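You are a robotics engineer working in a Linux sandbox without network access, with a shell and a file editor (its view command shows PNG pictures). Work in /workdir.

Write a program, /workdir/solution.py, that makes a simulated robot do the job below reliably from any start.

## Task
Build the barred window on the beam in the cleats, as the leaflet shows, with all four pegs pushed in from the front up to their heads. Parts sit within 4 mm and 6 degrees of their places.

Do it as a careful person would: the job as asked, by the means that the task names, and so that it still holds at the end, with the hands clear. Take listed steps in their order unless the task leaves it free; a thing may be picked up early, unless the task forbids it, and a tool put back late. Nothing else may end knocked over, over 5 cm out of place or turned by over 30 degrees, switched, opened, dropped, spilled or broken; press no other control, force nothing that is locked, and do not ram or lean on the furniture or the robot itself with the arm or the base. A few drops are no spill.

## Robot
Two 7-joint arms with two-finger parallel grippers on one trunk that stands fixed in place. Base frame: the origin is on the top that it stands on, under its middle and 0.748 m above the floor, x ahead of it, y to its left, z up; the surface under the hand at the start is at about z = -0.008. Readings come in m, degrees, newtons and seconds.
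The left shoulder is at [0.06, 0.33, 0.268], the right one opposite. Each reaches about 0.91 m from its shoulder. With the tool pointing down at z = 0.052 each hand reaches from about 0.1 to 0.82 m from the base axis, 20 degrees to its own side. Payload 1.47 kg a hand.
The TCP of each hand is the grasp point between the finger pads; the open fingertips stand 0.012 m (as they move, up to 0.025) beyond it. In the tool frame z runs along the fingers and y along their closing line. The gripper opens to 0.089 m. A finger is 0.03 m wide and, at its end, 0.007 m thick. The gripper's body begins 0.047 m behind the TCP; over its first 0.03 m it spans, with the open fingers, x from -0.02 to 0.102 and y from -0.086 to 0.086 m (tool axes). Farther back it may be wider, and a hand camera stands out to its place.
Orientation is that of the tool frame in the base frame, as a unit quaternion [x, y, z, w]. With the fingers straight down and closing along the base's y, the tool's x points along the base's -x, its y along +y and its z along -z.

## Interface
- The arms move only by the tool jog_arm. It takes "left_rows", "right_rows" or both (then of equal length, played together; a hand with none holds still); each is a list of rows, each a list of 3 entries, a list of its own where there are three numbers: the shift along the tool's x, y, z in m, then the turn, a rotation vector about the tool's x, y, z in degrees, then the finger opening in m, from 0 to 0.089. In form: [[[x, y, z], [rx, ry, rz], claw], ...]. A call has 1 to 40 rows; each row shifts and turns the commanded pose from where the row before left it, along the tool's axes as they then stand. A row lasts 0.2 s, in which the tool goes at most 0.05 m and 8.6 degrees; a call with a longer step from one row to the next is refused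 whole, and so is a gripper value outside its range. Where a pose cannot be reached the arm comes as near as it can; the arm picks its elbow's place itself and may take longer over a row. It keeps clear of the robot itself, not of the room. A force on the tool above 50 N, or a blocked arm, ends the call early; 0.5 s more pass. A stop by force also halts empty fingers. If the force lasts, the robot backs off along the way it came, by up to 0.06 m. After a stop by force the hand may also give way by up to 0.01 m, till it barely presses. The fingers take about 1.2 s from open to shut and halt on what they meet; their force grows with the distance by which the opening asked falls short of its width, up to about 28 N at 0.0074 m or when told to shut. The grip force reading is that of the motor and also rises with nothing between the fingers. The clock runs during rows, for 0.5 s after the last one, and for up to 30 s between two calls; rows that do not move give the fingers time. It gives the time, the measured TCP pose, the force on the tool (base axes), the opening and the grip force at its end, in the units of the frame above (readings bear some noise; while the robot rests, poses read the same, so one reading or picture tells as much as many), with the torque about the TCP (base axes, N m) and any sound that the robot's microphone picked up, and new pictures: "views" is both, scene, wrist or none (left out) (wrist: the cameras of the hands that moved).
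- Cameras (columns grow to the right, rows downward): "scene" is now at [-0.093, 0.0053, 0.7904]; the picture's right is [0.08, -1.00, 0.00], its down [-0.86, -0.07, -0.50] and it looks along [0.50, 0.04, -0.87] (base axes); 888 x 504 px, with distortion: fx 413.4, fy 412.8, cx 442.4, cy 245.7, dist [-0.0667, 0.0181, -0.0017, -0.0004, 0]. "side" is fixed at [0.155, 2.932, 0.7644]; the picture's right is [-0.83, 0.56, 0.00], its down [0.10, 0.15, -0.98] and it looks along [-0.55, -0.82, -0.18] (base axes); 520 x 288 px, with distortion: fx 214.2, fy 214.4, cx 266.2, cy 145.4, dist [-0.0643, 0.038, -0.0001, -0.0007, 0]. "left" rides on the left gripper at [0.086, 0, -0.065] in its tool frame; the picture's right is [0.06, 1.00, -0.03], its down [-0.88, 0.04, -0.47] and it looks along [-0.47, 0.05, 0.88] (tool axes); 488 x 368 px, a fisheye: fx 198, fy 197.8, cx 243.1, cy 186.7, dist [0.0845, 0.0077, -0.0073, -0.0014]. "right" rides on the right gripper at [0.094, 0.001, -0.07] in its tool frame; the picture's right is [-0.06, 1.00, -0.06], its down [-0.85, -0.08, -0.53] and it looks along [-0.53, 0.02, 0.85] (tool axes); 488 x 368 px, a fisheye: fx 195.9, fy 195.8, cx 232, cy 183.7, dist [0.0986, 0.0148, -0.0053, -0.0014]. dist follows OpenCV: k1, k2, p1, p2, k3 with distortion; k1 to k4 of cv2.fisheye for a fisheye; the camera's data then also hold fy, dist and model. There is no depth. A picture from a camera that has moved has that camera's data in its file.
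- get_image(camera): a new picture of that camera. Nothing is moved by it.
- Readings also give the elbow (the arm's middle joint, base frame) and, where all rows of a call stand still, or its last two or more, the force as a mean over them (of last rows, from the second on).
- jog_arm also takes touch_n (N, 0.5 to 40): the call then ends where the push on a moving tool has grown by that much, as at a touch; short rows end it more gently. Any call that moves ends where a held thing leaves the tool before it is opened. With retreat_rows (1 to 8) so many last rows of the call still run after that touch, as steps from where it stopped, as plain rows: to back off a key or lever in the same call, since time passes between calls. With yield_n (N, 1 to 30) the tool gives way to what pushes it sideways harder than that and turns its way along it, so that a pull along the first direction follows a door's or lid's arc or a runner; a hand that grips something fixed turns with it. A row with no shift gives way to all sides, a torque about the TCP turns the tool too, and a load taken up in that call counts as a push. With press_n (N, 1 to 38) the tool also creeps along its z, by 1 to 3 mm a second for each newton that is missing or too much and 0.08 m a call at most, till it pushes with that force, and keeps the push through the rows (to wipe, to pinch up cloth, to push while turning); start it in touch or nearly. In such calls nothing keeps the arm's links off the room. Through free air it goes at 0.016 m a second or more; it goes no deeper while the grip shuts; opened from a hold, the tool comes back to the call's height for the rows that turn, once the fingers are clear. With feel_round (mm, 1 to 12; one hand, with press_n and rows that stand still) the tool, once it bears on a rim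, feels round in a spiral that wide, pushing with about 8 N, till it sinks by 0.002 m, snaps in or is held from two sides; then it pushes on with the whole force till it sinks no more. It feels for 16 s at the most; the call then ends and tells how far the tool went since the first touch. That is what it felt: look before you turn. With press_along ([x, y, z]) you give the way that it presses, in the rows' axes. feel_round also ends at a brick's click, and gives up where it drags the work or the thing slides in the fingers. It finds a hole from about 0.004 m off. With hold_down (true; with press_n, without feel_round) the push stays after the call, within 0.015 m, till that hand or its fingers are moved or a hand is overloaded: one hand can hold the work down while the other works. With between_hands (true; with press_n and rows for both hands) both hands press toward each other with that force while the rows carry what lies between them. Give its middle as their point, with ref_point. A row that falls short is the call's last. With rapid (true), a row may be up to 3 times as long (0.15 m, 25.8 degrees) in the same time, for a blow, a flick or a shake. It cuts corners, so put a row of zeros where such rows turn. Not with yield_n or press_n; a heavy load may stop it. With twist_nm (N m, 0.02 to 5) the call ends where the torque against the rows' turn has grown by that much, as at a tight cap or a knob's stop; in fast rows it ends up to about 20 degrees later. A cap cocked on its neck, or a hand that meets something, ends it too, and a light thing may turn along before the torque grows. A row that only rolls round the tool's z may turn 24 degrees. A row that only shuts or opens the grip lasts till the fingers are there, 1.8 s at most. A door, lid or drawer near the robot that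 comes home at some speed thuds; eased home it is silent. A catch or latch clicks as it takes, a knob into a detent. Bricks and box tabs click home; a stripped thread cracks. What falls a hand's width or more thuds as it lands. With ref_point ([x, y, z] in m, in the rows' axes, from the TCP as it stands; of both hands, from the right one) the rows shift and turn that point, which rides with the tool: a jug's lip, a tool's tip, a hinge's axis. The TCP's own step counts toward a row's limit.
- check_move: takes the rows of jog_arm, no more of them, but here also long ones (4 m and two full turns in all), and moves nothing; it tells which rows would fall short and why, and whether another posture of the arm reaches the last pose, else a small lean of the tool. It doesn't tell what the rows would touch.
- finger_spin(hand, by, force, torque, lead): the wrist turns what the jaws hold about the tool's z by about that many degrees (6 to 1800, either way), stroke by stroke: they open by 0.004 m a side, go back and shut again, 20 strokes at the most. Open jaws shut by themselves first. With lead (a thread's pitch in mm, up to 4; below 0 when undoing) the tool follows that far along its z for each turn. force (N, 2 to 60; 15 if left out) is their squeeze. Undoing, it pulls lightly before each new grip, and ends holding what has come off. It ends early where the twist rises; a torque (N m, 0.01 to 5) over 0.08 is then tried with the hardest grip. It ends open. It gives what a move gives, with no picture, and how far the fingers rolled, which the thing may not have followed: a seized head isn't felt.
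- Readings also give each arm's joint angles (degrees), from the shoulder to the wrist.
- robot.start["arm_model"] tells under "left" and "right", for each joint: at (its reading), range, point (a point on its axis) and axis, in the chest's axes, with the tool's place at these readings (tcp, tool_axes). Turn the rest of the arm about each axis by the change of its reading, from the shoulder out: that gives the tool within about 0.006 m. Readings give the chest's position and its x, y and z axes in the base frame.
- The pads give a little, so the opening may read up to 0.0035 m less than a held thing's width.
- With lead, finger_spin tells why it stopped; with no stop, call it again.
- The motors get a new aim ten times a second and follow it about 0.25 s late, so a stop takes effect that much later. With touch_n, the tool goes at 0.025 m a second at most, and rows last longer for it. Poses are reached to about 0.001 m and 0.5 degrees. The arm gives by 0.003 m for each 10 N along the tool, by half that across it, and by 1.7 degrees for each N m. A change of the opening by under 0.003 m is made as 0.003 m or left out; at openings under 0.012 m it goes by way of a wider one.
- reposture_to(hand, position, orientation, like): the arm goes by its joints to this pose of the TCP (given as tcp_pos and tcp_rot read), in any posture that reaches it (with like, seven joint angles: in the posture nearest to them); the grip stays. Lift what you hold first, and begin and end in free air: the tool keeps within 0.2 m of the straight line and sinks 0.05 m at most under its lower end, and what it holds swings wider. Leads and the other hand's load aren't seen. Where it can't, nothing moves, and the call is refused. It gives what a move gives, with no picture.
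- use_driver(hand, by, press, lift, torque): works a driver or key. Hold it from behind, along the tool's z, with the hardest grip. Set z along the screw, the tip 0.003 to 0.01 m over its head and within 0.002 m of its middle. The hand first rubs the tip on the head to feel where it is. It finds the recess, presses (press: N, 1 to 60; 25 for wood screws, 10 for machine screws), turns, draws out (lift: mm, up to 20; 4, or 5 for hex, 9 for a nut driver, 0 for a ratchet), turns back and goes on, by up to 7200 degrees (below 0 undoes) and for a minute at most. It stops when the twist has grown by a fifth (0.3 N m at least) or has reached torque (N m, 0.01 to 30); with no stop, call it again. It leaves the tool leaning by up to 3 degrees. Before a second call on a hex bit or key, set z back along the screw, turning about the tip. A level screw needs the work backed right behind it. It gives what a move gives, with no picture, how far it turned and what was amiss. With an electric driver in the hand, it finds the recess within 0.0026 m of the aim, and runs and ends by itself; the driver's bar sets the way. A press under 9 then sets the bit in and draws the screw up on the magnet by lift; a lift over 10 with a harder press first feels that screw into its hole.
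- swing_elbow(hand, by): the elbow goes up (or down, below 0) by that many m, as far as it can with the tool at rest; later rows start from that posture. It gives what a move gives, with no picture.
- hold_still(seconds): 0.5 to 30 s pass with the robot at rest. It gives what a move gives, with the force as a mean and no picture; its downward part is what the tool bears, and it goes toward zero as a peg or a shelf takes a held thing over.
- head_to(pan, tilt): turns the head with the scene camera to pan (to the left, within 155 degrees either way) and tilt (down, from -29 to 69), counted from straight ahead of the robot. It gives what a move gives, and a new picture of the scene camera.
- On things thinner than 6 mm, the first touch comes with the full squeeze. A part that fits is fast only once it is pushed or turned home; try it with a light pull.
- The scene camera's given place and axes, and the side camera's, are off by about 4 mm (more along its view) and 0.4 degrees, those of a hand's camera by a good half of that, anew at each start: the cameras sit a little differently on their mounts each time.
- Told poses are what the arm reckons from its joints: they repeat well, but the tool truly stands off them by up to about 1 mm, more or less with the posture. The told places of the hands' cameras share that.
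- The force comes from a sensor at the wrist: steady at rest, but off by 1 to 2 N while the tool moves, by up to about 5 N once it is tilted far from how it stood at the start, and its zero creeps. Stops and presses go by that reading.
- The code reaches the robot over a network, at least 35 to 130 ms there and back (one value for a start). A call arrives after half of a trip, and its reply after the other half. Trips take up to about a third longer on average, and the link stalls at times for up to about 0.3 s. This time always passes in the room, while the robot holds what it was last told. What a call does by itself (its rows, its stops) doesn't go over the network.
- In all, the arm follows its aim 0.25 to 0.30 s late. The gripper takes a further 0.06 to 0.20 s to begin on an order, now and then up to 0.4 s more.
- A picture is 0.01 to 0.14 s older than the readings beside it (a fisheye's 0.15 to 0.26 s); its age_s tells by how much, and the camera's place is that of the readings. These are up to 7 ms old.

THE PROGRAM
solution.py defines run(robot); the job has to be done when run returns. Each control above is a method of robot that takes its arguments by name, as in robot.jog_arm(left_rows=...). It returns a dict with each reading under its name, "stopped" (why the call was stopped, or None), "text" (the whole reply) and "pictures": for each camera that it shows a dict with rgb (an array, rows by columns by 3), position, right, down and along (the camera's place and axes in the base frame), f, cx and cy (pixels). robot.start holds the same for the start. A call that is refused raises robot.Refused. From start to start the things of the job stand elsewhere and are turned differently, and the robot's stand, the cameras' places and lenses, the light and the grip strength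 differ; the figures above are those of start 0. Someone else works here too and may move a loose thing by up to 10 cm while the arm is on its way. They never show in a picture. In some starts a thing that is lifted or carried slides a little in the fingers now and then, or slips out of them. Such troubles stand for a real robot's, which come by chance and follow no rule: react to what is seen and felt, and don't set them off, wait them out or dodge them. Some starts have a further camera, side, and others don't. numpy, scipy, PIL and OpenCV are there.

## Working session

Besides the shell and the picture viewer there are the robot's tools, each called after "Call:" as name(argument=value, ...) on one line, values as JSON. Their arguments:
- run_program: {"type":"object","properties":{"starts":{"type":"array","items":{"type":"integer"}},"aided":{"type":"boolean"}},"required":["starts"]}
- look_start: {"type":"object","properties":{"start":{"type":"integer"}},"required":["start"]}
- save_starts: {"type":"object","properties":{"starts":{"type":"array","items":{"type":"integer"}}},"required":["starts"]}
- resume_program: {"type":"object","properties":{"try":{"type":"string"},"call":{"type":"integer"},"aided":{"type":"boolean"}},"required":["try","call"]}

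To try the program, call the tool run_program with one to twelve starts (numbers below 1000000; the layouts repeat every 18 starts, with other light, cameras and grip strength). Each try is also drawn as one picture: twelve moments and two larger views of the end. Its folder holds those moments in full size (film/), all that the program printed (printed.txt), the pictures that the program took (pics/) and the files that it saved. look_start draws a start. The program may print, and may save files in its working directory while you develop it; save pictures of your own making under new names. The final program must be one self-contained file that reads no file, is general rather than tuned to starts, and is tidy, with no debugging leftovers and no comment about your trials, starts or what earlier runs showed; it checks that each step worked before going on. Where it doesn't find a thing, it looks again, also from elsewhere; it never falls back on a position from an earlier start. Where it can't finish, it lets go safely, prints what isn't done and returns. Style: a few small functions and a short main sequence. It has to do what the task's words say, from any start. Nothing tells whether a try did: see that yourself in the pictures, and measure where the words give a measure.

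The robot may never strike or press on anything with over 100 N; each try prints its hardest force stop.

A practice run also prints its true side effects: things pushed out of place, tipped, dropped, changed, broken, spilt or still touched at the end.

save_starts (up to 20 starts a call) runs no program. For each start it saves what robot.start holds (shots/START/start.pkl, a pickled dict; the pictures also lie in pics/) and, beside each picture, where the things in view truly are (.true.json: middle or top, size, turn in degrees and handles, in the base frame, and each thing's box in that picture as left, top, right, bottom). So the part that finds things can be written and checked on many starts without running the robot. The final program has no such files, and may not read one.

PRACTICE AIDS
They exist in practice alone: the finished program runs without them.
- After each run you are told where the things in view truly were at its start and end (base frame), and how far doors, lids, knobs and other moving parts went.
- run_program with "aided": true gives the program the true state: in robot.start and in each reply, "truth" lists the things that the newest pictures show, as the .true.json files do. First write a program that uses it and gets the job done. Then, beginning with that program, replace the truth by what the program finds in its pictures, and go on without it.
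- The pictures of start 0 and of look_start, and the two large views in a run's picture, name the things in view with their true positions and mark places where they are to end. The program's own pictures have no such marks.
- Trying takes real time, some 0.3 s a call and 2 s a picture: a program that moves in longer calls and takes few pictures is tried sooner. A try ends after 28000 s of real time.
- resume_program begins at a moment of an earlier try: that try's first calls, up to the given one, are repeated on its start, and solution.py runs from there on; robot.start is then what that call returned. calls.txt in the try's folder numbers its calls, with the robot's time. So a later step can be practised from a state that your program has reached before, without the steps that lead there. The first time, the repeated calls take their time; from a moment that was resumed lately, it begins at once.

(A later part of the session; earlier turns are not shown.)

```bash
cd /workdir && cat src/a_geom.py src/b_kin.py src/c_shapes.py
```

```text
"""Builds the barred window: posts, bars, collars and straps, top beam, pegs.

Parts are found by matching edge models to the hand cameras' pictures. Poses are 4x4 matrices in the
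base frame. The window's frame lies under the middle of the bottom beam: x to the right along it,
y to the back, z up.
"""
from collections import namedtuple
from contextlib import suppress
from functools import cached_property
from itertools import product

import cv2
import numpy as np
from scipy.spatial.transform import Rotation

X, Y, Z = np.eye(3)
CORNERS = np.array(list(product((-1.0, 1.0), repeat=3)))
NO_BOXES, NO_POSTURES = np.zeros((0, 4, 4)), np.zeros((0, 7))
RANDOM = np.random.default_rng(0)


class Trouble(Exception):
    """A step did not work as planned."""


class NoWay(Trouble):
    """No free way or reachable pose was found."""


# ---------------------------------------------------------------- poses and boxes

def best(scored):
    """The item with the highest score, which is its first entry; (0, None) where there is none."""
    return max(scored, key=lambda item: item[0], default=(0, None))


def unit(v):
    return v / (np.sqrt((v * v).sum(-1, keepdims=True)) + 1e-12)


def pose(position=(0, 0, 0), rotation=np.eye(3)):
    position, rotation = np.asarray(position, float), np.asarray(rotation, float)
    out = np.zeros(np.broadcast_shapes(position.shape[:-1], rotation.shape[:-2]) + (4, 4))
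    out[..., :3, :3], out[..., :3, 3], out[..., 3, 3] = rotation, position, 1
    return out


def shift(x=0.0, y=0.0, z=0.0):
    return pose((x, y, z))


def turn(axis, degrees):
    return pose(rotation=Rotation.from_rotvec(np.multiply.outer(np.radians(degrees), axis)).as_matrix())


def twist(v):
    """The pose made of a shift v[:3] and a rotation vector v[3:]."""
    return pose(v[..., :3], Rotation.from_rotvec(v[..., 3:].reshape(-1, 3)).as_matrix().reshape(*v.shape[:-1], 3, 3))


def inverse(T):
    R = np.swapaxes(T[..., :3, :3], -1, -2)
    return pose(-(R @ T[..., :3, 3:])[..., 0], R)


def tidy(T):
    """The same pose without the rounding errors in its rotation."""
    return pose(T[:3, 3], Rotation.from_matrix(T[:3, :3]).as_matrix())


def carry(T, points):
    return points @ np.swapaxes(T[..., :3, :3], -1, -2) + T[..., None, :3, 3]


def rotvec(R):
    return Rotation.from_matrix(R[..., :3, :3]).as_rotvec()


def apart(A, B):
    """Distance in m and angle in degrees between two poses."""
    return np.linalg.norm(A[:3, 3] - B[:3, 3]), np.degrees(np.linalg.norm(rotvec(inverse(A) @ B)))


def lean(axis):
    """Degrees between a direction and straight up."""
    return np.degrees(np.arccos(np.clip(axis[..., 2], -1, 1)))


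def densify(way, step=0.045, angle=8.0):
    """Evenly spaced poses along a way, without its first one."""
    out = []
    for A, B in zip(way, way[1:]):
        distance, degrees = apart(A, B)
        count = int(max(distance / step, degrees / angle)) + 1
        share = np.arange(1, count + 1)[:, None] / count
        out.append(pose(A[:3, 3] + share * (B[:3, 3] - A[:3, 3]),
                        A[:3, :3] @ Rotation.from_rotvec(share * rotvec(inverse(A) @ B)).as_matrix()))
    return np.concatenate(out)


def box(x, y, z):
    """A box with these spans, as the matrix that maps the cube from -1 to 1 onto it."""
    spans = np.array([x, y, z], float)
    return pose(spans.mean(1), np.diag(np.abs(spans[:, 1] - spans[:, 0]) / 2))


def box_parts(boxes):
    half = np.linalg.norm(boxes[..., :3, :3], axis=-2)
    return boxes[..., :3, 3], boxes[..., :3, :3] / half[..., None, :], half


def clearance(groups, fixed, enough=0.03):
    """For each group of boxes, its least gap to the fixed boxes, by separating axes."""
    def gaps(axes):
        return (np.abs(axes @ (cb[j] - ca[i])[..., None]) - np.abs(axes @ Ra[i]) @ ha[i][..., None]
                - np.abs(axes @ Rb[j]) @ hb[j][..., None]).max((1, 2), initial=-1)

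    ca, Ra, ha = box_parts(groups.reshape(-1, 4, 4))
    cb, Rb, hb = box_parts(fixed)
    reach_a, reach_b = (np.abs(Ra) @ ha[..., None])[..., 0], (np.abs(Rb) @ hb[..., None])[..., 0] + enough
    limits = zip(np.hstack([reach_a + ca, reach_a - ca]).T, np.hstack([cb - reach_b, -cb - reach_b]).T.copy())
    i, j = np.nonzero(np.all([high[:, None] > low for high, low in limits], 0))
    near = gaps(Rb[j].transpose(0, 2, 1)) < enough
    i, j, least = i[near], j[near], np.full(len(groups), enough)
    A, B = Ra[i].transpose(0, 2, 1), Rb[j].transpose(0, 2, 1)
    crossed = np.cross(A[:, :, None], B[:, None]).reshape(-1, 9, 3) + 1e-6 * Z
    np.minimum.at(least, i // groups.shape[1], gaps(np.concatenate([A, B, unit(crossed)], 1)))
    return least


def cubes(balls):
    """Boxes that stand for balls, which are rows of centre and radius."""
    return pose(balls[..., :3], 0.9 * balls[..., 3:, None] * np.eye(3))


def ball_gaps(a, b):
    """The least gaps between groups of balls."""
    squares = ((a[..., :3] ** 2).sum(-1)[..., None] + (b[..., :3] ** 2).sum(-1)[..., None, :]
               - 2 * a[..., :3] @ np.swapaxes(b[..., :3], -1, -2))
    return (np.sqrt(np.abs(squares)) - a[..., 3:] - b[..., None, :, 3]).min((-1, -2))


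def hidden(eye, points, boxes, slack=0.002):
    """Which points lie behind one of the boxes, as seen from the eye."""
    to_cube = np.linalg.inv(boxes)[:, :3].astype(np.float32)
    origin, ray = to_cube @ np.float32([*eye, 1])[:, None], to_cube[..., :3] @ np.float32(points - eye).T + 1e-9
    low, high = (-1 - origin) / ray, (1 - origin) / ray
    enter, leave = np.minimum(low, high).max(1), np.maximum(low, high).min(1)
    end = 1 - slack / np.linalg.norm(points - eye, axis=1)
    return ((enter < leave) & (enter > 0) & (enter < end)).any(0)


# ---------------------------------------------------------------- arm kinematics

LINKS = np.array(  # balls along an arm: a joint, offsets from it along the axes of joints 1 to 5, and a radius
    [(1, aside, up, 0, 0, 0, 0.05) for up, aside in [*product((0, 0.06, 0.12), (0, 0.07)), (0.18, 0), (0.24, 0)]]
    + [(3, 0, 0, aside, 0, 0, 0.047) for aside in (0.03, -0.02, -0.07)] + [(5, 0, 0, -0.06, -0.27, 0, 0.048)]
    + [(5, 0, 0, 0, -back, 0, 0.046) for back in (0.24, 0.18, 0.12, 0.06, 0)] + [(5, 0, 0, 0, 0, -0.045, 0.04)])
SHOULDER, ELBOW, FOREARM_ON, ELBOW_TO_WRIST = slice(6), slice(6, 13), slice(13, None), slice(6, len(LINKS))


class Chain:
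    """Kinematics of one arm, for many postures at once (angles in radians)."""

    def __init__(self, model, chest):
        self.rest = np.radians(model["at"])
        self.low, self.high = np.radians(model["range"]).T
        self.low[3] = 0.6  # short of where the elbow is stretched
        self.points = carry(chest, np.array(model["point"]))
        self.axes = unit(np.array(model["axis"])) @ chest[:3, :3].T
        self.tool = chest @ tidy(pose(model["tcp"], np.transpose(model["tool_axes"])))
        self.shoulder = self.points[0]

    def forward(self, q):
        """The tool's poses, and a point on each joint's axis with that axis."""
        T, points, axes = np.tile(np.eye(4), (len(q), 1, 1)), [], []
        for point, axis, angle in zip(self.points, self.axes, (q - self.rest).T):
            points.append(T[:, :3, :3] @ point + T[:, :3, 3])
            axes.append(T[:, :3, :3] @ axis)
            R = Rotation.from_rotvec(angle[:, None] * axis).as_matrix()
            T = T @ pose(point - R @ point, R)
        return T @ self.tool, np.stack(points, 1), np.stack(axes, 1)

    def links(self, q):
        """The tool's poses, and balls along the arm."""
        T, points, axes = self.forward(q)
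        centres = points[:, LINKS[:, 0].astype(int)] + self.axes[0, 2] * LINKS[:, 1:6] @ axes[:, 1:6]
        return T, np.insert(centres, 3, LINKS[:, 6], -1)

    def strain(self, q):
        """How awkward postures are: joints near their ends, the elbow swung out."""
        room = np.minimum(q - self.low, self.high - q)
        return (np.maximum(0, 1 - room / 0.4) ** 2).sum(-1) + 0.5 * q[..., 2] ** 2 + 0.1 * q[..., 4] ** 2

    def solve(self, q, goals, rounds, relax=0.0):
        """Damped least-squares steps toward the goals; gives the postures and how far they miss."""
        low, high = self.low + 0.06, self.high - 0.06
        for left in range(rounds, -1, -1):
            T, points, axes = self.forward(q)
            error = np.hstack([goals[..., :3, 3] - T[:, :3, 3], 0.25 * rotvec(goals @ inverse(T))])
            if not left:
                return q, np.linalg.norm(error, axis=1)
            J = np.concatenate([np.cross(axes, T[:, None, :3, 3] - points), 0.25 * axes], 2).transpose(0, 2, 1)
            wish = np.zeros_like(q)
            if relax and left > 4:
                slope = (self.strain(q[:, None] + 1e-3 * np.eye(7)) - self.strain(q)[:, None]) / 1e-3
                wish = np.clip(-relax * slope, -0.2, 0.2)
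            for _ in range(2):
                rest = error[..., None] - J @ wish[..., None]
                step = wish + (J.transpose(0, 2, 1) @ np.linalg.solve(
                    J @ J.transpose(0, 2, 1) + 1e-4 * np.eye(6), rest))[..., 0]
                J = J * ~(((q <= low) & (step < 0)) | ((q >= high) & (step > 0)))[:, None]
            q = np.clip(q + step / np.maximum(1, np.abs(step).max(1, keepdims=True) / 0.4), low, high)

    def postures(self, goals):
        """For each goal, easy postures with the wrist wound either way, and their strain (inf: no reach).

        Close to the shoulder, the wrist may have to be turned over.
        """
        goals = np.repeat(goals, 2, 0)
        away = goals[:, :3, 3] - 0.25 * goals[:, :3, 2] - self.shoulder
        q, strain, todo = np.zeros((len(goals), 7)), np.full(len(goals), np.inf), np.ones(len(goals), bool)
        for bend in ((-10, 0, 110, 0, 70), (-10, 0, 160, 140, -25), (-10, 0, 160, -140, -25)):
            seeds = np.radians([(0, *bend, wound) for wound in (-100, 100)] * (len(goals) // 2))
            seeds[:, 0] = np.arctan2(away[:, 1], away[:, 0]) * np.sign(self.axes[0, 2])
            q[todo], miss = self.solve(seeds[todo], goals[todo], 26, relax=0.25)
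            strain[todo] = np.where(miss < 0.001, self.strain(q[todo]), np.inf)
            todo = np.isinf(strain) & (np.linalg.norm(away, axis=1) < 0.24)
            if not todo.any():
                break
        return q.reshape(-1, 2, 7), strain.reshape(-1, 2)

    def shifted(self, q, by):
        """The posture near q that shifts the tool by that much."""
        return self.solve(q[None], pose(by) @ self.forward(q[None])[0], 6)[0][0]

    def follow(self, q, way):
        """The postures along a way from posture q, or None where the arm would fall short."""
        trail = [q[None]]
        for goal in densify(way, 0.05, 12):
            q, miss = self.solve(trail[-1], goal, 3)
            if miss[0] > 0.002:
                return None
            trail.append(q)
        return np.concatenate(trail)


# ---------------------------------------------------------------- the kit
# An edge sample is a row of: point, tangent, the normals of its two faces, and a radius. With a radius,
# the point lies on the axis of a round thing and stands for that thing's outline.

def samples(points, tangents, face_a, face_b, radius=0.0):
    columns = np.broadcast_arrays(points, tangents, face_a, face_b)
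    return np.column_stack([*columns, np.broadcast_to(radius, len(points))])


def line(a, b, face_a, face_b, radius=0.0):
    a, b = np.array(a, float), np.array(b, float)
    count = int(np.sqrt(np.linalg.norm(b - a)) * 30) + 1
    return samples(a + (np.arange(count)[:, None] + 0.5) / count * (b - a), unit(b - a), face_a, face_b, radius)


def block_edges(solid):
    centre, _, half = box_parts(solid)
    rows = []
    for (u, v, w), i, j in product([(X, Y, Z), (Y, Z, X), (Z, X, Y)], SIDES, SIDES):
        middle = centre + half * (i * v + j * w)
        rows.append(line(middle - half * u, middle + half * u, i * v, j * w))
    return np.vstack(rows)


def rod_edges(a, b, radius):
    return np.vstack([line(a, b, 0 * X, 0 * X, side * radius) for side in SIDES])


def ring_edges(centre, normal, radius, hole=True, count=10):
    angles = (np.arange(count)[:, None] + 0.5) * 2 * np.pi / count
    radial = np.cos(angles) * X + np.sin(angles) * np.cross(normal, X)
    return samples(centre + radius * radial, np.cross(normal, radial), normal, normal if hole else radial)


def oblong_edges(centre, normal, x, y):
    corners = [centre + i * x * X + j * y * Y for i, j in ((1, 1), (-1, 1), (-1, -1), (1, -1))]
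    return np.vstack([line(a, b, normal, normal) for a, b in zip(corners, corners[1:] + corners[:1])])


SIDES = (-1, 1)
BAR_X = 0.043 * (np.arange(6) - 2.5)
POST_X = 0.165


def beam_shape(half, face, back):
    """A beam with its holes in the face at this height."""
    solid, out = box((-half, half), (-0.025, 0.025), (face, back)), np.sign(face - back) * Z
    edges = [block_edges(solid)] + [ring_edges(x * X + face * Z, out, 0.006) for x in BAR_X]
    edges += [oblong_edges(i * POST_X * X + face * Z, out, 0.0127, 0.0087) for i in SIDES]
    edges += [ring_edges(i * POST_X * X + j * 0.025 * Y + face * Z - 0.016 * out, j * Y, 0.0042)
              for i, j in product(SIDES, SIDES)]
    return edges, [solid]


def post_shape():
    solids = [box((-0.018, 0.018), (-0.025, 0.025), (-0.075, 0.075))]
    solids += [box((-0.0125, 0.0125), (-0.0085, 0.0085), (k * 0.075, k * 0.105)) for k in SIDES]
    edges = [block_edges(solids[0])] + [oblong_edges(k * 0.105 * Z, k * Z, 0.0103, 0.0063) for k in SIDES]
    edges += [line((i * 0.0125, j * 0.0085, k * 0.076), (i * 0.0125, j * 0.0085, k * 0.101), i * X, j * Y)
              for i, j, k in product(SIDES, repeat=3)]
    edges += [ring_edges(j * 0.0085 * Y + k * 0.091 * Z, j * Y, 0.0044, count=6) for j, k in product(SIDES, SIDES)]
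    return edges, solids


def bar_shape():
    edges = [rod_edges(0 * Z, k * 0.092 * Z, 0.006) for k in SIDES]
    edges += [ring_edges(k * 0.096 * Z, k * Z, 0.0043, hole=False, count=16) for k in SIDES]
    return edges, [box((-0.006, 0.006), (-0.006, 0.006), (-0.096, 0.096))]


def collar_shape():
    edges = [rod_edges(-0.022 * Z, 0.022 * Z, 0.0097)]
    edges += [ring_edges(k * 0.0218 * Z, k * Z, 0.0096, hole=False, count=14) for k in SIDES]
    edges += [ring_edges(k * 0.0218 * Z, k * Z, 0.0064, count=6) for k in SIDES]
    return edges, [box((-0.01, 0.01), (-0.01, 0.01), (-0.022, 0.022))]


def strap_shape():
    solid = box((-0.128, 0.128), (-0.0125, 0.0125), (-0.003, 0.003))
    return [block_edges(solid)] + [ring_edges(x * X + k * 0.003 * Z, k * Z, 0.0068)
                                   for x, k in product(BAR_X, SIDES)], [solid]


def peg_shape():
    solids = [box(*[(-0.008, 0.008)] * 3), box((-0.004, 0.004), (0.008, 0.056), (-0.004, 0.004))]
    shaft = [rod_edges(a * Y, b * Y, radius) for a, b, radius in (
        (0.009, 0.028, 0.004), (0.028, 0.046, 0.004), (0.0485, 0.0495, 0.0035), (0.0525, 0.0535, 0.0024))]
    return [block_edges(solids[0]), *shaft, ring_edges(0.056 * Y, Y, 0.0015, hole=False)], solids


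SHAPES = {kind: (np.vstack(edges), np.array(solids)) for kind, (edges, solids) in {
    "beam": beam_shape(0.225, 0.04, 0), "top beam": beam_shape(0.205, -0.02, 0.02), "post": post_shape(),
    "bar": bar_shape(), "collar": collar_shape(), "strap": strap_shape(), "peg": peg_shape()}.items()}

UPRIGHT, LYING = np.eye(4), turn(Y, 90)
RESTS = {"post": [UPRIGHT, LYING, LYING @ turn(Z, 90)], "bar": [UPRIGHT, LYING], "collar": [UPRIGHT, LYING, LYING],
         "strap": [UPRIGHT], "top beam": [UPRIGHT], "peg": [turn(Z, 90)]}
TINTS = {  # log of brightness, of red over green and of green over blue, against the bench
    "post": (-0.2, 0.2, 0.15), "top beam": (-0.1, 0.17, 0.15), "bar": (0, -0.14, -0.12), "collar": (-1, -0.1, -0.18),
    "strap": (-0.8, -0.12, -0.2), "peg": (0.4, -0.03, 0.2)}

FLOORS = np.array([box((-1.5, 1.5), (-1, 1), (-0.1, -0.009)), box((-0.437, 0.437), (-0.126, 0.2), (-0.05, 0))])
FURNITURE = np.array(
    [*FLOORS,                                                                                 # bench and board
     box((-1.5, 1.5), (0.48, 0.6), (0, 1)), box((0.785, 0.9), (-1, 1), (0, 1)),               # walls
     box((-0.415, -0.288), (-0.095, 0.095), (0, 0.04)),                                       # bar rack
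     box((0.287, 0.422), (0.053, 0.113), (0, 0.028)),                                         # post rack
     box((-0.11, 0.11), (-0.077, -0.067), (0, 0.004))]                                        # peg rail
    + [box((i * 0.205, i * 0.238), (-0.039, 0.039), (0, 0.03)) for i in SIDES]                # cleats
    + [box((i * x, i * (x + 0.01)), (0.147, 0.183), (0, 0.014))                               # strap rests
       for i, x in product(SIDES, (0.061, 0.23))]
    + [box((x - 0.004, x + 0.004), (y - 0.004, y + 0.004), (0, 0.014))                        # collar pins
       for x, y in product((0.315, 0.385), (-0.015, -0.08))])


def leaflet(middle, half):
    return shift(middle, 0.24) @ turn(X, -27) @ box((-half, half), (0, 0.2), (0, 0.32))[None]


class Part:
    """A part of the kit, at the kit's scale, where it is believed to be."""

    def __init__(self, kind, at, scale):
        self.kind, self.pose, self.scale = kind, at, scale

    @property
    def centre(self):
        return self.pose[:3, 3]

    @property
    def edges(self):
        return SHAPES[self.kind][0] * np.r_[[self.scale] * 3, [1] * 9, self.scale]

    @property
    def solids(self):
        return np.diag([self.scale] * 3 + [1]) @ SHAPES[self.kind][1]

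    @property
    def corners(self):
        return carry(self.solids, CORNERS).reshape(-1, 3)

    def spine(self, count):
        """Points along the middle of the part."""
        spans = np.ptp(self.corners, axis=0)
        return np.linspace(self.corners.min(0), self.corners.max(0), 2 * count + 1)[1::2] * (spans == spans.max())

    def moved(self, to):
        return Part(self.kind, to, self.scale)

    def boxes(self):
        return self.pose @ self.solids

    def cores(self):
        """Boxes just inside the part, which hide what lies behind it."""
        slim = 0.65 if self.kind in ("bar", "collar", "peg") else 0.9
        half = box_parts(self.solids)[2]
        return self.boxes() * np.pad(np.where(half > 0.02, 1 - 0.001 / half, slim), ((0, 0), (0, 1)),
                                     constant_values=1)[:, None]
```

```bash
cd /workdir && cat src/d_vision.py src/e_arm.py
```

```text
# ---------------------------------------------------------------- seeing

TINT_SPREAD = np.array([0.4, 0.06, 0.2])
NEAR, FAR = (3, 2, 1.5, 1.5), (6, 4, 3, 2, 1.5, 1.5)  # pixels within which edges are paired, round by round
BREEDING = (  # survivors, children of each, their scatter in m, edge map, edge samples
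    (1000, 1, 0, 0, 24), (300, 10, 0.008, 0, 40), (120, 20, 0.007, 0, 60), (60, 30, 0.006, 0, 80),
    (30, 40, 0.005, 0, 100), (20, 50, 0.003, 0, 150), (10, 60, 0.0015, 1, 300))


class View:
    """A picture of a hand camera, with the boxes of the hands that stand in it."""

    def __init__(self, picture, arm, hands):
        self.picture, self.arm, self.hands = picture, arm, hands
        self.told = camera_pose(picture)
        smooth = cv2.GaussianBlur(picture["rgb"].astype(np.float32), (0, 0), 0.7)
        self.image = smooth + 1.5 * cv2.GaussianBlur(smooth - smooth.mean(2, keepdims=True), (0, 0), 0.7)
        tints = np.log(smooth + 4) @ np.float32([[1 / 3, 1, 0], [1 / 3, -1, 1], [1 / 3, 0, -1]])
        self.tints = tints - np.median(tints[20:-140:4, 60:-60:4], (0, 1))

    @property
    def eye(self):
        return self.told @ twist(self.arm.camera_error)

    def pixels(self, local):
        """Where points given in the camera's frame appear, and whether they are in the picture."""
        lens, (k1, k2, k3, k4) = self.picture, map(float, self.picture["dist"])
        off_axis = np.sqrt(local[..., 0] ** 2 + local[..., 1] ** 2) + 1e-9
        angle = np.arctan2(off_axis, local[..., 2])
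        square = angle * angle
        gain = angle * (1 + square * (k1 + square * (k2 + square * (k3 + square * k4)))) / off_axis
        u, v = lens["f"] * gain * local[..., 0] + lens["cx"], lens["fy"] * gain * local[..., 1] + lens["cy"]
        rows, columns = self.image.shape[:2]
        return np.stack([u, v], -1), (angle < 1.12) & (u > 4) & (v > 4) & (u < columns - 5) & (v < rows - 5)

    def project(self, points):
        return self.pixels(carry(inverse(self.eye), points))

    @cached_property
    def edge_maps(self):
        """How well an edge of each of eight directions stands out near each pixel: coarse, then fine."""
        dx, dy = (cv2.Sobel(self.image, -1, k, 1 - k, ksize=1) for k in (1, 0))
        light = cv2.blur(self.image.mean(2), (7, 7)) + 15
        xx, xy, yy = (dx * dx).sum(2), (dx * dy).sum(2), (dy * dy).sum(2)
        strength, doubled = np.clip(np.sqrt(xx + yy) / light / 0.3 - 0.25, 0, 1), np.arctan2(-2 * xy, yy - xx)
        maps = np.dstack([strength * np.clip(2 * np.cos(doubled - k * np.pi / 4) - 0.8, 0, 1) for k in range(8)])
        near = [cv2.GaussianBlur(cv2.dilate(maps, np.ones((3, 3))), (0, 0), 2), cv2.GaussianBlur(maps, (0, 0), 0.7)]
        return np.array([100 * (level - cv2.blur(level, (25, 25))) for level in near]).astype(np.int8)

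    def scores(self, edges, poses, level):
        """How well the edge samples lie on the picture's edges, for many poses."""
        local, edges = (inverse(self.eye) @ poses)[:, :3].astype(np.float32), edges.astype(np.float32)
        points, tangents, face_a, face_b = (
            np.moveaxis(np.moveaxis(local[..., :3], 1, 0) @ edges[:, k:k + 3].T, 0, -1) for k in (0, 3, 6, 9))
        points += local[:, None, :, 3]
        sight = -unit(points)
        facing = np.maximum((face_a * sight).sum(-1), (face_b * sight).sum(-1)) > 0.12
        if edges[:, 12].any():
            points, facing = points + edges[:, 12:] * unit(np.cross(tangents, sight)), facing | (edges[:, 12] != 0)
        uv, inside = self.pixels(points)
        run, seen = self.pixels(points + 0.001 * tangents)[0] - uv, inside & facing
        direction = np.rint(np.arctan2(run[..., 1], run[..., 0]) * (8 / np.pi)).astype(int) & 7
        u, v = (np.rint(uv[..., k] * seen).astype(int) for k in (0, 1))
        return (self.edge_maps[level][v, u, direction] * seen).sum(1) / (facing.sum(1) + 3) / 100

    def likeness(self, part, poses):
        """How much of the part, in each pose, covers pixels of its own tint rather than the bench's."""
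        uv, inside = self.project(carry(poses, part.spine(9)))
        u, v = (np.rint(uv[..., k] * inside).astype(int) for k in (0, 1))
        tint = np.array(TINTS[part.kind])
        return (inside * (1 + np.tanh((self.tints[v, u] - 0.6 * tint) @ (tint / TINT_SPREAD ** 2) / 2)) / 2).mean(-1)

    def sees(self, points, screens):
        return self.project(points)[1] & ~hidden(self.eye[:3, 3], points, np.vstack([self.hands, screens]), 0.01)

    def match(self, part, eye, cores, reach):
        """Pairs the part's visible edge samples with picture edges up to reach pixels off.

        Gives the points, each one's offset in pixels, that offset's slope in space, and the edge's strength.
        """
        edges, own_eye = part.edges, (inverse(part.pose) @ eye)[:3, 3]
        sight = unit(own_eye - edges[:, :3])
        facing = np.maximum((edges[:, 6:9] * sight).sum(1), (edges[:, 9:12] * sight).sum(1)) > 0.12
        points = carry(part.pose, edges[:, :3] + edges[:, 12:] * unit(np.cross(edges[:, 3:6], sight)))
        uv, inside = self.pixels(carry(inverse(eye), points))
        seen = (inside & (facing | (edges[:, 12] != 0)) & (np.abs((edges[:, 3:6] * sight).sum(1)) < 0.97)
                & ~hidden(eye[:3, 3], points, np.vstack([cores, self.hands])))
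        points, uv, tangents = points[seen], uv[seen], edges[seen, 3:6] @ part.pose[:3, :3].T
        if not seen.any():
            return points, np.zeros(0), points, np.zeros(0)
        flow = (self.pixels(carry(inverse(eye), points[:, None] + 1e-5 * np.eye(3)))[0] - uv[:, None]) / 1e-5
        along = unit((tangents[:, None] @ flow)[:, 0])
        across, steps = along[:, ::-1] * (1, -1), np.arange(-reach - 1, reach + 1.1, 0.5)
        lines = uv[:, None] + steps[:, None] * across[:, None]
        colours = sum(cv2.remap(self.image, (lines + k * along[:, None]).astype(np.float32), None, cv2.INTER_CUBIC)
                      for k in (-1, 0, 1)) / 3
        change = np.linalg.norm(colours[:, 2:] - colours[:, :-2], axis=2) / (colours.mean((1, 2))[:, None] + 15)
        before, here, after = change[:, :-2], change[:, 1:-1], change[:, 2:]
        peaks = np.where((here >= before) & (here >= after), np.minimum(here / 0.2, 1.5), 0)
        pick = np.arange(len(uv)), np.argmax(peaks * np.exp(-(steps[2:-2] / reach) ** 2), 1)
        offsets = steps[2:-2][pick[1]] + ((before - after) / np.minimum(before - 2 * here + after, -1e-6))[pick] / 4
        return points, offsets, (flow @ across[..., None])[..., 0], np.clip(2 * peaks[pick] - 0.4, 0, 1)


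def camera_pose(picture):
    return tidy(pose(picture["position"], np.column_stack([picture["right"], picture["down"], picture["along"]])))


def levers(frame, points, slopes):
    """How offsets change when the points are shifted along and turned about the frame's axes."""
    return np.hstack([slopes @ frame[:3, :3], np.cross(points - frame[:3, 3], slopes) @ frame[:3, :3]])


def spread(mm, degrees):
    return np.r_[np.broadcast_to(mm, 3) / 1000, np.radians(np.broadcast_to(degrees, 3))] + 1e-7


def fit(free, views, others=(), reaches=NEAR, calibrate=False, sway=1.0, evidence=0):
    """Moves parts onto the pictures' edges by least squares; gives the share of each one's edges that is seen.

    free lists (part, frame, spread): how far the part may shift along and turn about that frame's axes.
    Each view may be off its told place, the more so with sway. To calibrate is to fit the kit's scale
    and the hand cameras' mounting errors too. A share is taken of at least evidence edge samples.
    """
    arms = list({view.arm.name: view.arm for view in views}.values()) if calibrate else []
    sigma = np.array([item[2] for item in free] + [sway * spread(0.4, 0.07)] * len(views)
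                     + [spread(2.5, 0.3)] * len(arms) + [[0.05 if calibrate else 1e-7] * 6])
    state = np.zeros_like(sigma)
    for k, arm in enumerate(arms, len(free) + len(views)):
        state[k] = arm.camera_error
    first = [(part.pose, part.scale) for part, _, _ in free]
    for reach in reaches:
        cores = np.vstack([part.cores() for part in [item[0] for item in free] + list(others)])
        found = []
        for (i, (part, frame, _)), (j, view) in product(enumerate(free), enumerate(views, len(free))):
            eye = view.eye @ twist(state[j])
            points, offsets, slopes, strengths = view.match(part, eye, cores, reach)
            J = np.zeros((len(points),) + state.shape)
            J[:, i], J[:, j] = levers(frame, points, slopes), -levers(eye, points, slopes)
            J[:, -1, 0] = ((points - part.centre) * slopes).sum(1)
            if calibrate:
                J[:, len(free) + len(views) + arms.index(view.arm)] = J[:, j]
            found.append((J.reshape(len(J), state.size), offsets, strengths, np.full(len(J), i)))
        J, offsets, strengths, owner = map(np.concatenate, zip(*found))
        misses = offsets
        for _ in range(5):
            weighted = J.T * strengths / (1 + (4 * misses / reach) ** 2) / 0.5 ** 2
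            step = np.linalg.solve(weighted @ J + np.diag(sigma.ravel() ** -2),
                                   weighted @ offsets - (state / sigma ** 2).ravel())
            misses = offsets - J @ step
        state += step.reshape(state.shape)
        for (part, frame, _), (at, scale), change in zip(free, first, state):
            part.pose, part.scale = tidy(frame @ twist(change) @ inverse(frame) @ at), scale * (1 + state[-1, 0])
        for k, arm in enumerate(arms, len(free) + len(views)):
            arm.camera_error = state[k].copy()
    hits = strengths * (np.abs(misses) < 0.8)
    return [hits[owner == i].sum() / max((owner == i).sum() + 5, evidence) for i in range(len(free))]


def in_sight(part, views, others=()):
    """How many of a part's edge samples the views should show."""
    cores = np.vstack([each.cores() for each in (part, *others)])
    return sum(len(view.match(part, view.eye, cores, 1)[0]) for view in views)


def spot_beam(view, height=0.043, grain=0.0015):
    """The best match in a view for the beam's row of dark holes, as (score, beam)."""
    grid = np.stack(np.meshgrid(np.arange(0.05, 0.7, grain), np.arange(-0.7, 0.7, grain), [height], indexing="ij"), -1)
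    uv, inside = view.project(grid[:, :, 0])
    flat = np.log(np.abs(cv2.remap(view.image[..., 0], uv.astype(np.float32), None, cv2.INTER_LINEAR)) + 8)
    dark = cv2.GaussianBlur(cv2.morphologyEx(flat, cv2.MORPH_BLACKHAT, np.ones((17, 17))), (0, 0), 2.5) * inside
    blobs = np.argwhere((dark == cv2.dilate(dark, np.ones((13, 13)))) & (dark > 0.2))
    blobs = blobs[np.argsort(-dark[tuple(blobs.T)])[:400]]
    run = (blobs[None] - blobs[:, None]) / np.ptp(BAR_X)
    i, j = np.nonzero((np.abs(np.linalg.norm(run, axis=2) * grain - 0.96) < 0.13) & (run[..., 1] < 0))
    if not len(i):
        return 0, None
    middle, run = (blobs[i] + blobs[j]) / 2, run[i, j]

    def shade(xs, y=0.0):
        at = middle[:, None] + np.array(xs)[:, None] * run[:, None] + y * (run[:, ::-1] * (1, -1))[:, None]
        return cv2.remap(flat, at[..., ::-1].astype(np.float32), None, cv2.INTER_LINEAR)

    holes = np.r_[BAR_X, -POST_X, POST_X]
    around = np.min([shade(holes + 0.021), shade(holes - 0.021), shade(holes, 0.016), shade(holes, -0.016)], 0)
    scores = np.clip(around - shade(holes), -0.3, 0.6).mean(1)
    k = np.argmax(scores)
    scale = np.linalg.norm(run[k]) * grain
    at = shift(*(grid[0, 0, 0, :2] + middle[k] * grain), height - 0.04 * scale)
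    return scores[k], Part("beam", at @ turn(Z, np.degrees(np.arctan2(run[k, 1], run[k, 0]))), scale)


def ground(points, solids, highest=0.07):
    """The height of the topmost thing under each point, leaving out things that are higher than that."""
    heights, corners = np.full((1000, 1000), -1, np.float32), carry(solids, CORNERS)
    for solid in sorted(corners[corners[..., 2].max(1) < highest], key=lambda solid: solid[:, 2].max()):
        cv2.fillConvexPoly(heights, cv2.convexHull(np.int32(solid[:, :2] * 400 + 500)), solid[:, 2].max())
    cells = np.clip(np.int32(points * 400 + 500), 0, 999)
    return heights[cells[..., 1], cells[..., 0]]


def resting_poses(part, spots, solids, fallen):
    """Random poses in which a part might stand, lie or lean over these spots; a fallen one also steeply or high up."""
    rests = RANDOM.choice(RESTS[part.kind] + [turn(X, 90), turn(X, 180)] * fallen, len(spots))
    tilts = RANDOM.uniform(-25, 25, len(spots)) * RANDOM.choice([0, 0, 0.25, 1] + [2.5] * fallen, len(spots))
    poses = pose(spots * (1, 1, 0)) @ turn(Z, RANDOM.uniform(0, 360, len(spots))) @ turn(Y, tilts) @ rests
    spine, foot = carry(poses, part.spine(21)), carry(poses, part.corners)[..., 2].min(1)
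    under = np.where(RANDOM.random((len(spots), 1)) < 0.2 * fallen, ground(spine, solids, 0.25), ground(spine, solids))
    poses[:, 2, 3] = (under - spine[..., 2]).max(1) + spine[..., 2].min(1) - foot
    return poses


def best_views(views, points, screens, count):
    """Weights of the nearest views that show each point."""
    weights = np.array([view.sees(points, screens) / (0.6 + (np.linalg.norm(points - view.eye[:3, 3], axis=1) / 0.4) ** 2)
                        for view in views])
    return weights * (np.argsort(np.argsort(-weights, 0), 0) < count)


def search(part, poses, views, solids):
    """Breeds the guessed poses of a part toward those that the views support; gives the best distinct ones."""
    extent = part.corners.max(0)
    scatter = np.r_[1 + 30 * extent, 1 / np.sqrt((extent ** 2).sum() - extent ** 2)]
    for survivors, children, noise, level, count in BREEDING:
        shape = len(poses), children, 6
        steps = RANDOM.normal(0, noise, shape) * scatter * (RANDOM.random(shape) < 0.4)
        steps[:, 0] = 0
        centres, brood = poses[:, :3, 3], poses[:, None] @ twist(steps)
        edges, totals = RANDOM.permutation(part.edges)[:count], np.zeros(brood.shape[:2])
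        weights = best_views(views, centres, solids if children > 1 else NO_BOXES, 4 + 2 * level)
        for view, weight in zip(views, weights):
            if weight.any():
                tried = brood[weight > 0].reshape(-1, 4, 4)
                scores = view.scores(edges, tried, level) + 0.3 * view.likeness(part, tried)
                totals[weight > 0] += weight[weight > 0, None] * scores.reshape(-1, children)
        order = np.argsort(-totals.max(1) / (weights.sum(0) + 0.5))
        poses = brood[order, totals.argmax(1)[order]]
        cells = np.hstack([np.floor(poses[:, :3, 3] / (0.01 + extent.max() / 10)), np.abs(poses[:, 2, :3]) > 0.7])
        poses = poses[np.sort(np.unique(cells, axis=0, return_index=True)[1])[:2 * survivors]]
        poses = poses[clearance(poses[:, None] @ part.solids, solids, 0.0) > -0.004 - noise][:survivors]
    return [Part(part.kind, at, part.scale) for at in poses]


def confirm(part, views, others, freedom, **options):
    """Fits a part in the views that show it best; tells how sure it is that the part is there."""
    weights = best_views(views, part.centre[None], np.vstack([other.cores() for other in others]), 6)[:, 0]
    views = [view for view, weight in zip(views, weights) if weight]
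    if not views:
        return 0
    support = fit([(part, *freedom)], views, others, **options)[0]
    return support * (0.5 + 0.5 * np.mean([view.likeness(part, part.pose) for view in views]))


# ---------------------------------------------------------------- the robot

WIDE = 0.089
DOWN = turn(Y, 180)
MAST = np.array([box((-0.05, 0.05), (-0.05, 0.05), (-0.02, 0.078)), box((-0.03, 0.075), (-0.027, 0.027), (0.078, 0.1)),
                 turn(Y, -8) @ box((-0.04, 0.03), (-0.027, 0.027), (0.1, 0.85))]
                + [box((-0.03, 0.14), (k * 0.262, k * 0.398), (-0.02, 0)) for k in SIDES])
COLUMN = np.array([turn(Z, yaw) @ box((-r, r), (-0.55 * r, 0.55 * r), z) for yaw in (0, 60, 120)
                   for r, z in ((0.062, (-0.27, -0.25)), (0.046, (-0.27, -0.05)))])
HAND_BALLS = np.array([(0, 0, -back, 0.04) for back in (0.24, 0.19, 0.14, 0.1)]
                      + [(0, k * 0.047, -0.06, 0.015) for k in SIDES] + [(0, 0, -back, 0.025) for back in (0.035, 0)]
                      + [(0.097, 0, -0.08, 0.022)])


def fingertip(opening):
    """How far the fingertips stand beyond the TCP."""
    return np.sqrt(0.055 ** 2 - (opening / 2 - 0.009) ** 2) - 0.03


class Arm:
    """An arm with its gripper and camera: aim is the commanded pose of the tool, pose the measured one."""

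    def __init__(self, robot, name):
        start = robot.start
        self.robot, self.name = robot, name
        self.chain = Chain(start["arm_model"][name], pose(start["chest position"], np.transpose(start["chest axes"])))
        self.column = pose(self.chain.shoulder) @ COLUMN
        self.stem = np.array([(*self.chain.shoulder[:2], z, 0.055) for z in np.arange(0.02, 0.27, 0.04)])
        self.read(start)
        self.aim, self.claw = self.pose, float(min(self.opening, WIDE))
        self.mount, self.camera_error = inverse(self.pose) @ camera_pose(start["pictures"][name]), np.zeros(6)
        self.load, self.hold, self.refused = None, None, NO_POSTURES

    def read(self, reply):
        position, rotation, force, self.torque, self.opening, joints = (np.array(reply[f"{self.name}_{key}"]) for key in (
            "tcp_pos", "tcp_rot", "wrist_force", "wrist_torque", "opening", "joint angles"))
        self.pose = pose(position, Rotation.from_quat(rotation).as_matrix())
        self.force, self.q = np.array(reply.get(f"{self.name}_mean force", force)), np.radians(joints)

    def picture(self):
        picture = self.robot.get_image(camera=self.name)["pictures"][self.name]
        self.pose = camera_pose(picture) @ inverse(self.mount)
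        return picture

    def hand(self, opening):
        """Boxes round the hand, in the tool's frame."""
        side, tip = opening / 2, fingertip(opening)
        boxes = [box((-0.022, 0.034), (-0.052, 0.052), (-0.08, -0.047)),
                 box((-0.039, 0.039), (-0.052, 0.052), (-0.29, -0.08)),
                 box((-0.062, 0.07), (-0.018, 0.018), (-0.125, -0.078)),
                 self.mount @ box((-0.015, 0.015), (-0.015, 0.015), (-0.03, 0.002))]
        for k in SIDES:
            boxes += [box((-x, x), (k * side, k * (side + y)), z) for x, y, z in (
                (0.016, 0.007, (tip - 0.042, tip)), (0.012, 0.013, (tip - 0.042, tip - 0.01)),
                (0.016, 0.026, (tip - 0.058, tip - 0.038)), (0.008, 0.056 - 0.14 * opening, (-0.085, tip - 0.052)))]
        return np.array(boxes)

    def riding(self):
        """Boxes round the hand and its load, in the tool's frame."""
        return np.vstack([self.hand(self.opening), self.hold @ self.load.solids if self.load else NO_BOXES])

    def balls(self, q):
        """The arm with its hand and load in these postures, much as the robot reckons when it keeps clear of itself."""
        (T, links), riding = self.chain.links(q), HAND_BALLS
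        if self.load:
            riding = np.vstack([riding, np.insert(carry(self.hold, self.load.spine(7)), 3, 0.01, -1)])
        return np.hstack([links, np.insert(carry(T, riding[:, :3]), 3, riding[:, 3], -1)])

    def boxes(self):
        """Boxes round the whole arm as it stands."""
        return np.vstack([self.column, cubes(self.chain.links(self.q[None])[1][0]), self.pose @ self.hand(self.opening)])

    def rows(self, goals):
        steps = inverse(np.vstack([self.aim[None], goals[:-1]])) @ goals
        return [[step[:3, 3].tolist(), np.degrees(rotvec(step)).tolist(), self.claw] for step in steps]

    def move(self, *way, step=0.045, rest=0, **touch):
        """Takes the tool along a way, then rests for so many rows. Tells whether nothing stopped it."""
        goals = densify([self.aim, *way, *way[-1:] * rest], step)
        for chunk in np.array_split(goals, (len(goals) + 39) // 40):
            reply = self.robot.jog_arm(**{f"{self.name}_rows": self.rows(chunk)}, **touch)
            self.read(reply)
            distance, degrees = (0, 0) if touch and not reply["stopped"] else apart(self.pose, chunk[-1])
            kept_turn = degrees < 1.5 and (not reply["stopped"] or apart(self.aim, chunk[-1])[1] < 0.01)
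            self.aim = pose((self.pose if reply["stopped"] or distance > 0.003 else chunk[-1])[:3, 3],
                            (chunk[-1] if kept_turn else self.pose)[:3, :3])
            if reply["stopped"] or distance > 0.02 or degrees > 5:
                return False
        return True

    def glide(self, *way, **options):
        """A move through free air, with one correction if it ends a little off."""
        if not (self.move(*way, **options) and (np.allclose(self.aim, way[-1]) or self.move(way[-1], **options))):
            raise Trouble("the arm was stopped on its way")

    def feel(self, by, force, step=0.003):
        """Shifts the tool slowly, in one call, till it meets that force. Tells whether it got to the end."""
        return self.move(pose(by) @ self.aim, step=max(step, np.linalg.norm(by) / 39), touch_n=force)

    def push(self, by, force, torque=np.inf):
        """Shifts the tool as far as that force, or that torque about the closing line, takes it, then eases off.

        From the first touch it goes step by step and gives way to what pushes it sideways. Where it sticks, it
        gropes round lightly in a growing circle till it sinks or is held from the side, and at last wriggles.
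        """
        way, end, free_force, free_torque = unit(by), self.pose[:3, 3] + by, self.force, self.torque
        circle = carry(turn(way, 75.0 * np.arange(22)), unit(np.cross(way, X + Z))[None])[:, 0]
        spiral = np.diff(circle * np.maximum(0, np.arange(22)[:, None] - 3) ** 0.5 * 0.0014, axis=0, prepend=0)
        self.feel(by, 3, 0.002)
        least, stuck = np.inf, 0
        while stuck < 20 and (to_go := (end - self.pose[:3, 3]) @ way) > 0.001:
            felt, twisting = self.force - free_force, abs((self.torque - free_torque) @ self.pose[:3, 1])
            sideways = felt - felt @ way * way
            held = stuck > 3 and np.linalg.norm(sideways) > 4
            least, stuck = (to_go, 0) if to_go < least - 0.001 else (least, max(stuck + 1, 16 * held))
            groping = 3 < stuck < 16
            spare = min((2.5 if groping else force) + felt @ way, 25 * (torque - twisting))
            aside = (spiral[stuck] if groping else
                     0.001 * sideways / max(np.linalg.norm(sideways), 2.5) + 0.0015 * circle[stuck] * (stuck > 16))
            if not self.feel(np.clip(0.0004 * spare, -0.003, min(to_go + 0.001, 0.003)) * way + aside, 40, 0.005):
                break
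        self.feel((self.pose - self.aim)[:3, 3], 40, 0.005)

    def grip(self, opening):
        self.claw = float(opening)
        self.move(self.aim)

    def would_reach(self, way):
        """Whether the robot itself finds nothing amiss with a way."""
        try:
            reply = self.robot.check_move(**{f"{self.name}_rows": self.rows(np.array(way))})
        except self.robot.Refused:
            return False
        return f"{self.name} hand would fall short" not in reply

    def reposture(self, q):
        """Goes by the joints to a posture; tells whether the robot agreed to."""
        goal = self.chain.forward(q[None])[0][0]
        try:
            self.read(self.robot.reposture_to(hand=self.name, position=goal[:3, 3].tolist(), like=np.degrees(q).tolist(),
                                              orientation=Rotation.from_matrix(goal[:3, :3]).as_quat().tolist()))
        except self.robot.Refused:
            return False
        self.aim = goal if apart(goal, self.pose)[0] < 0.005 else self.pose
        if self.aim is not goal:
            raise Trouble("the arm was stopped on its way")
        return True
```

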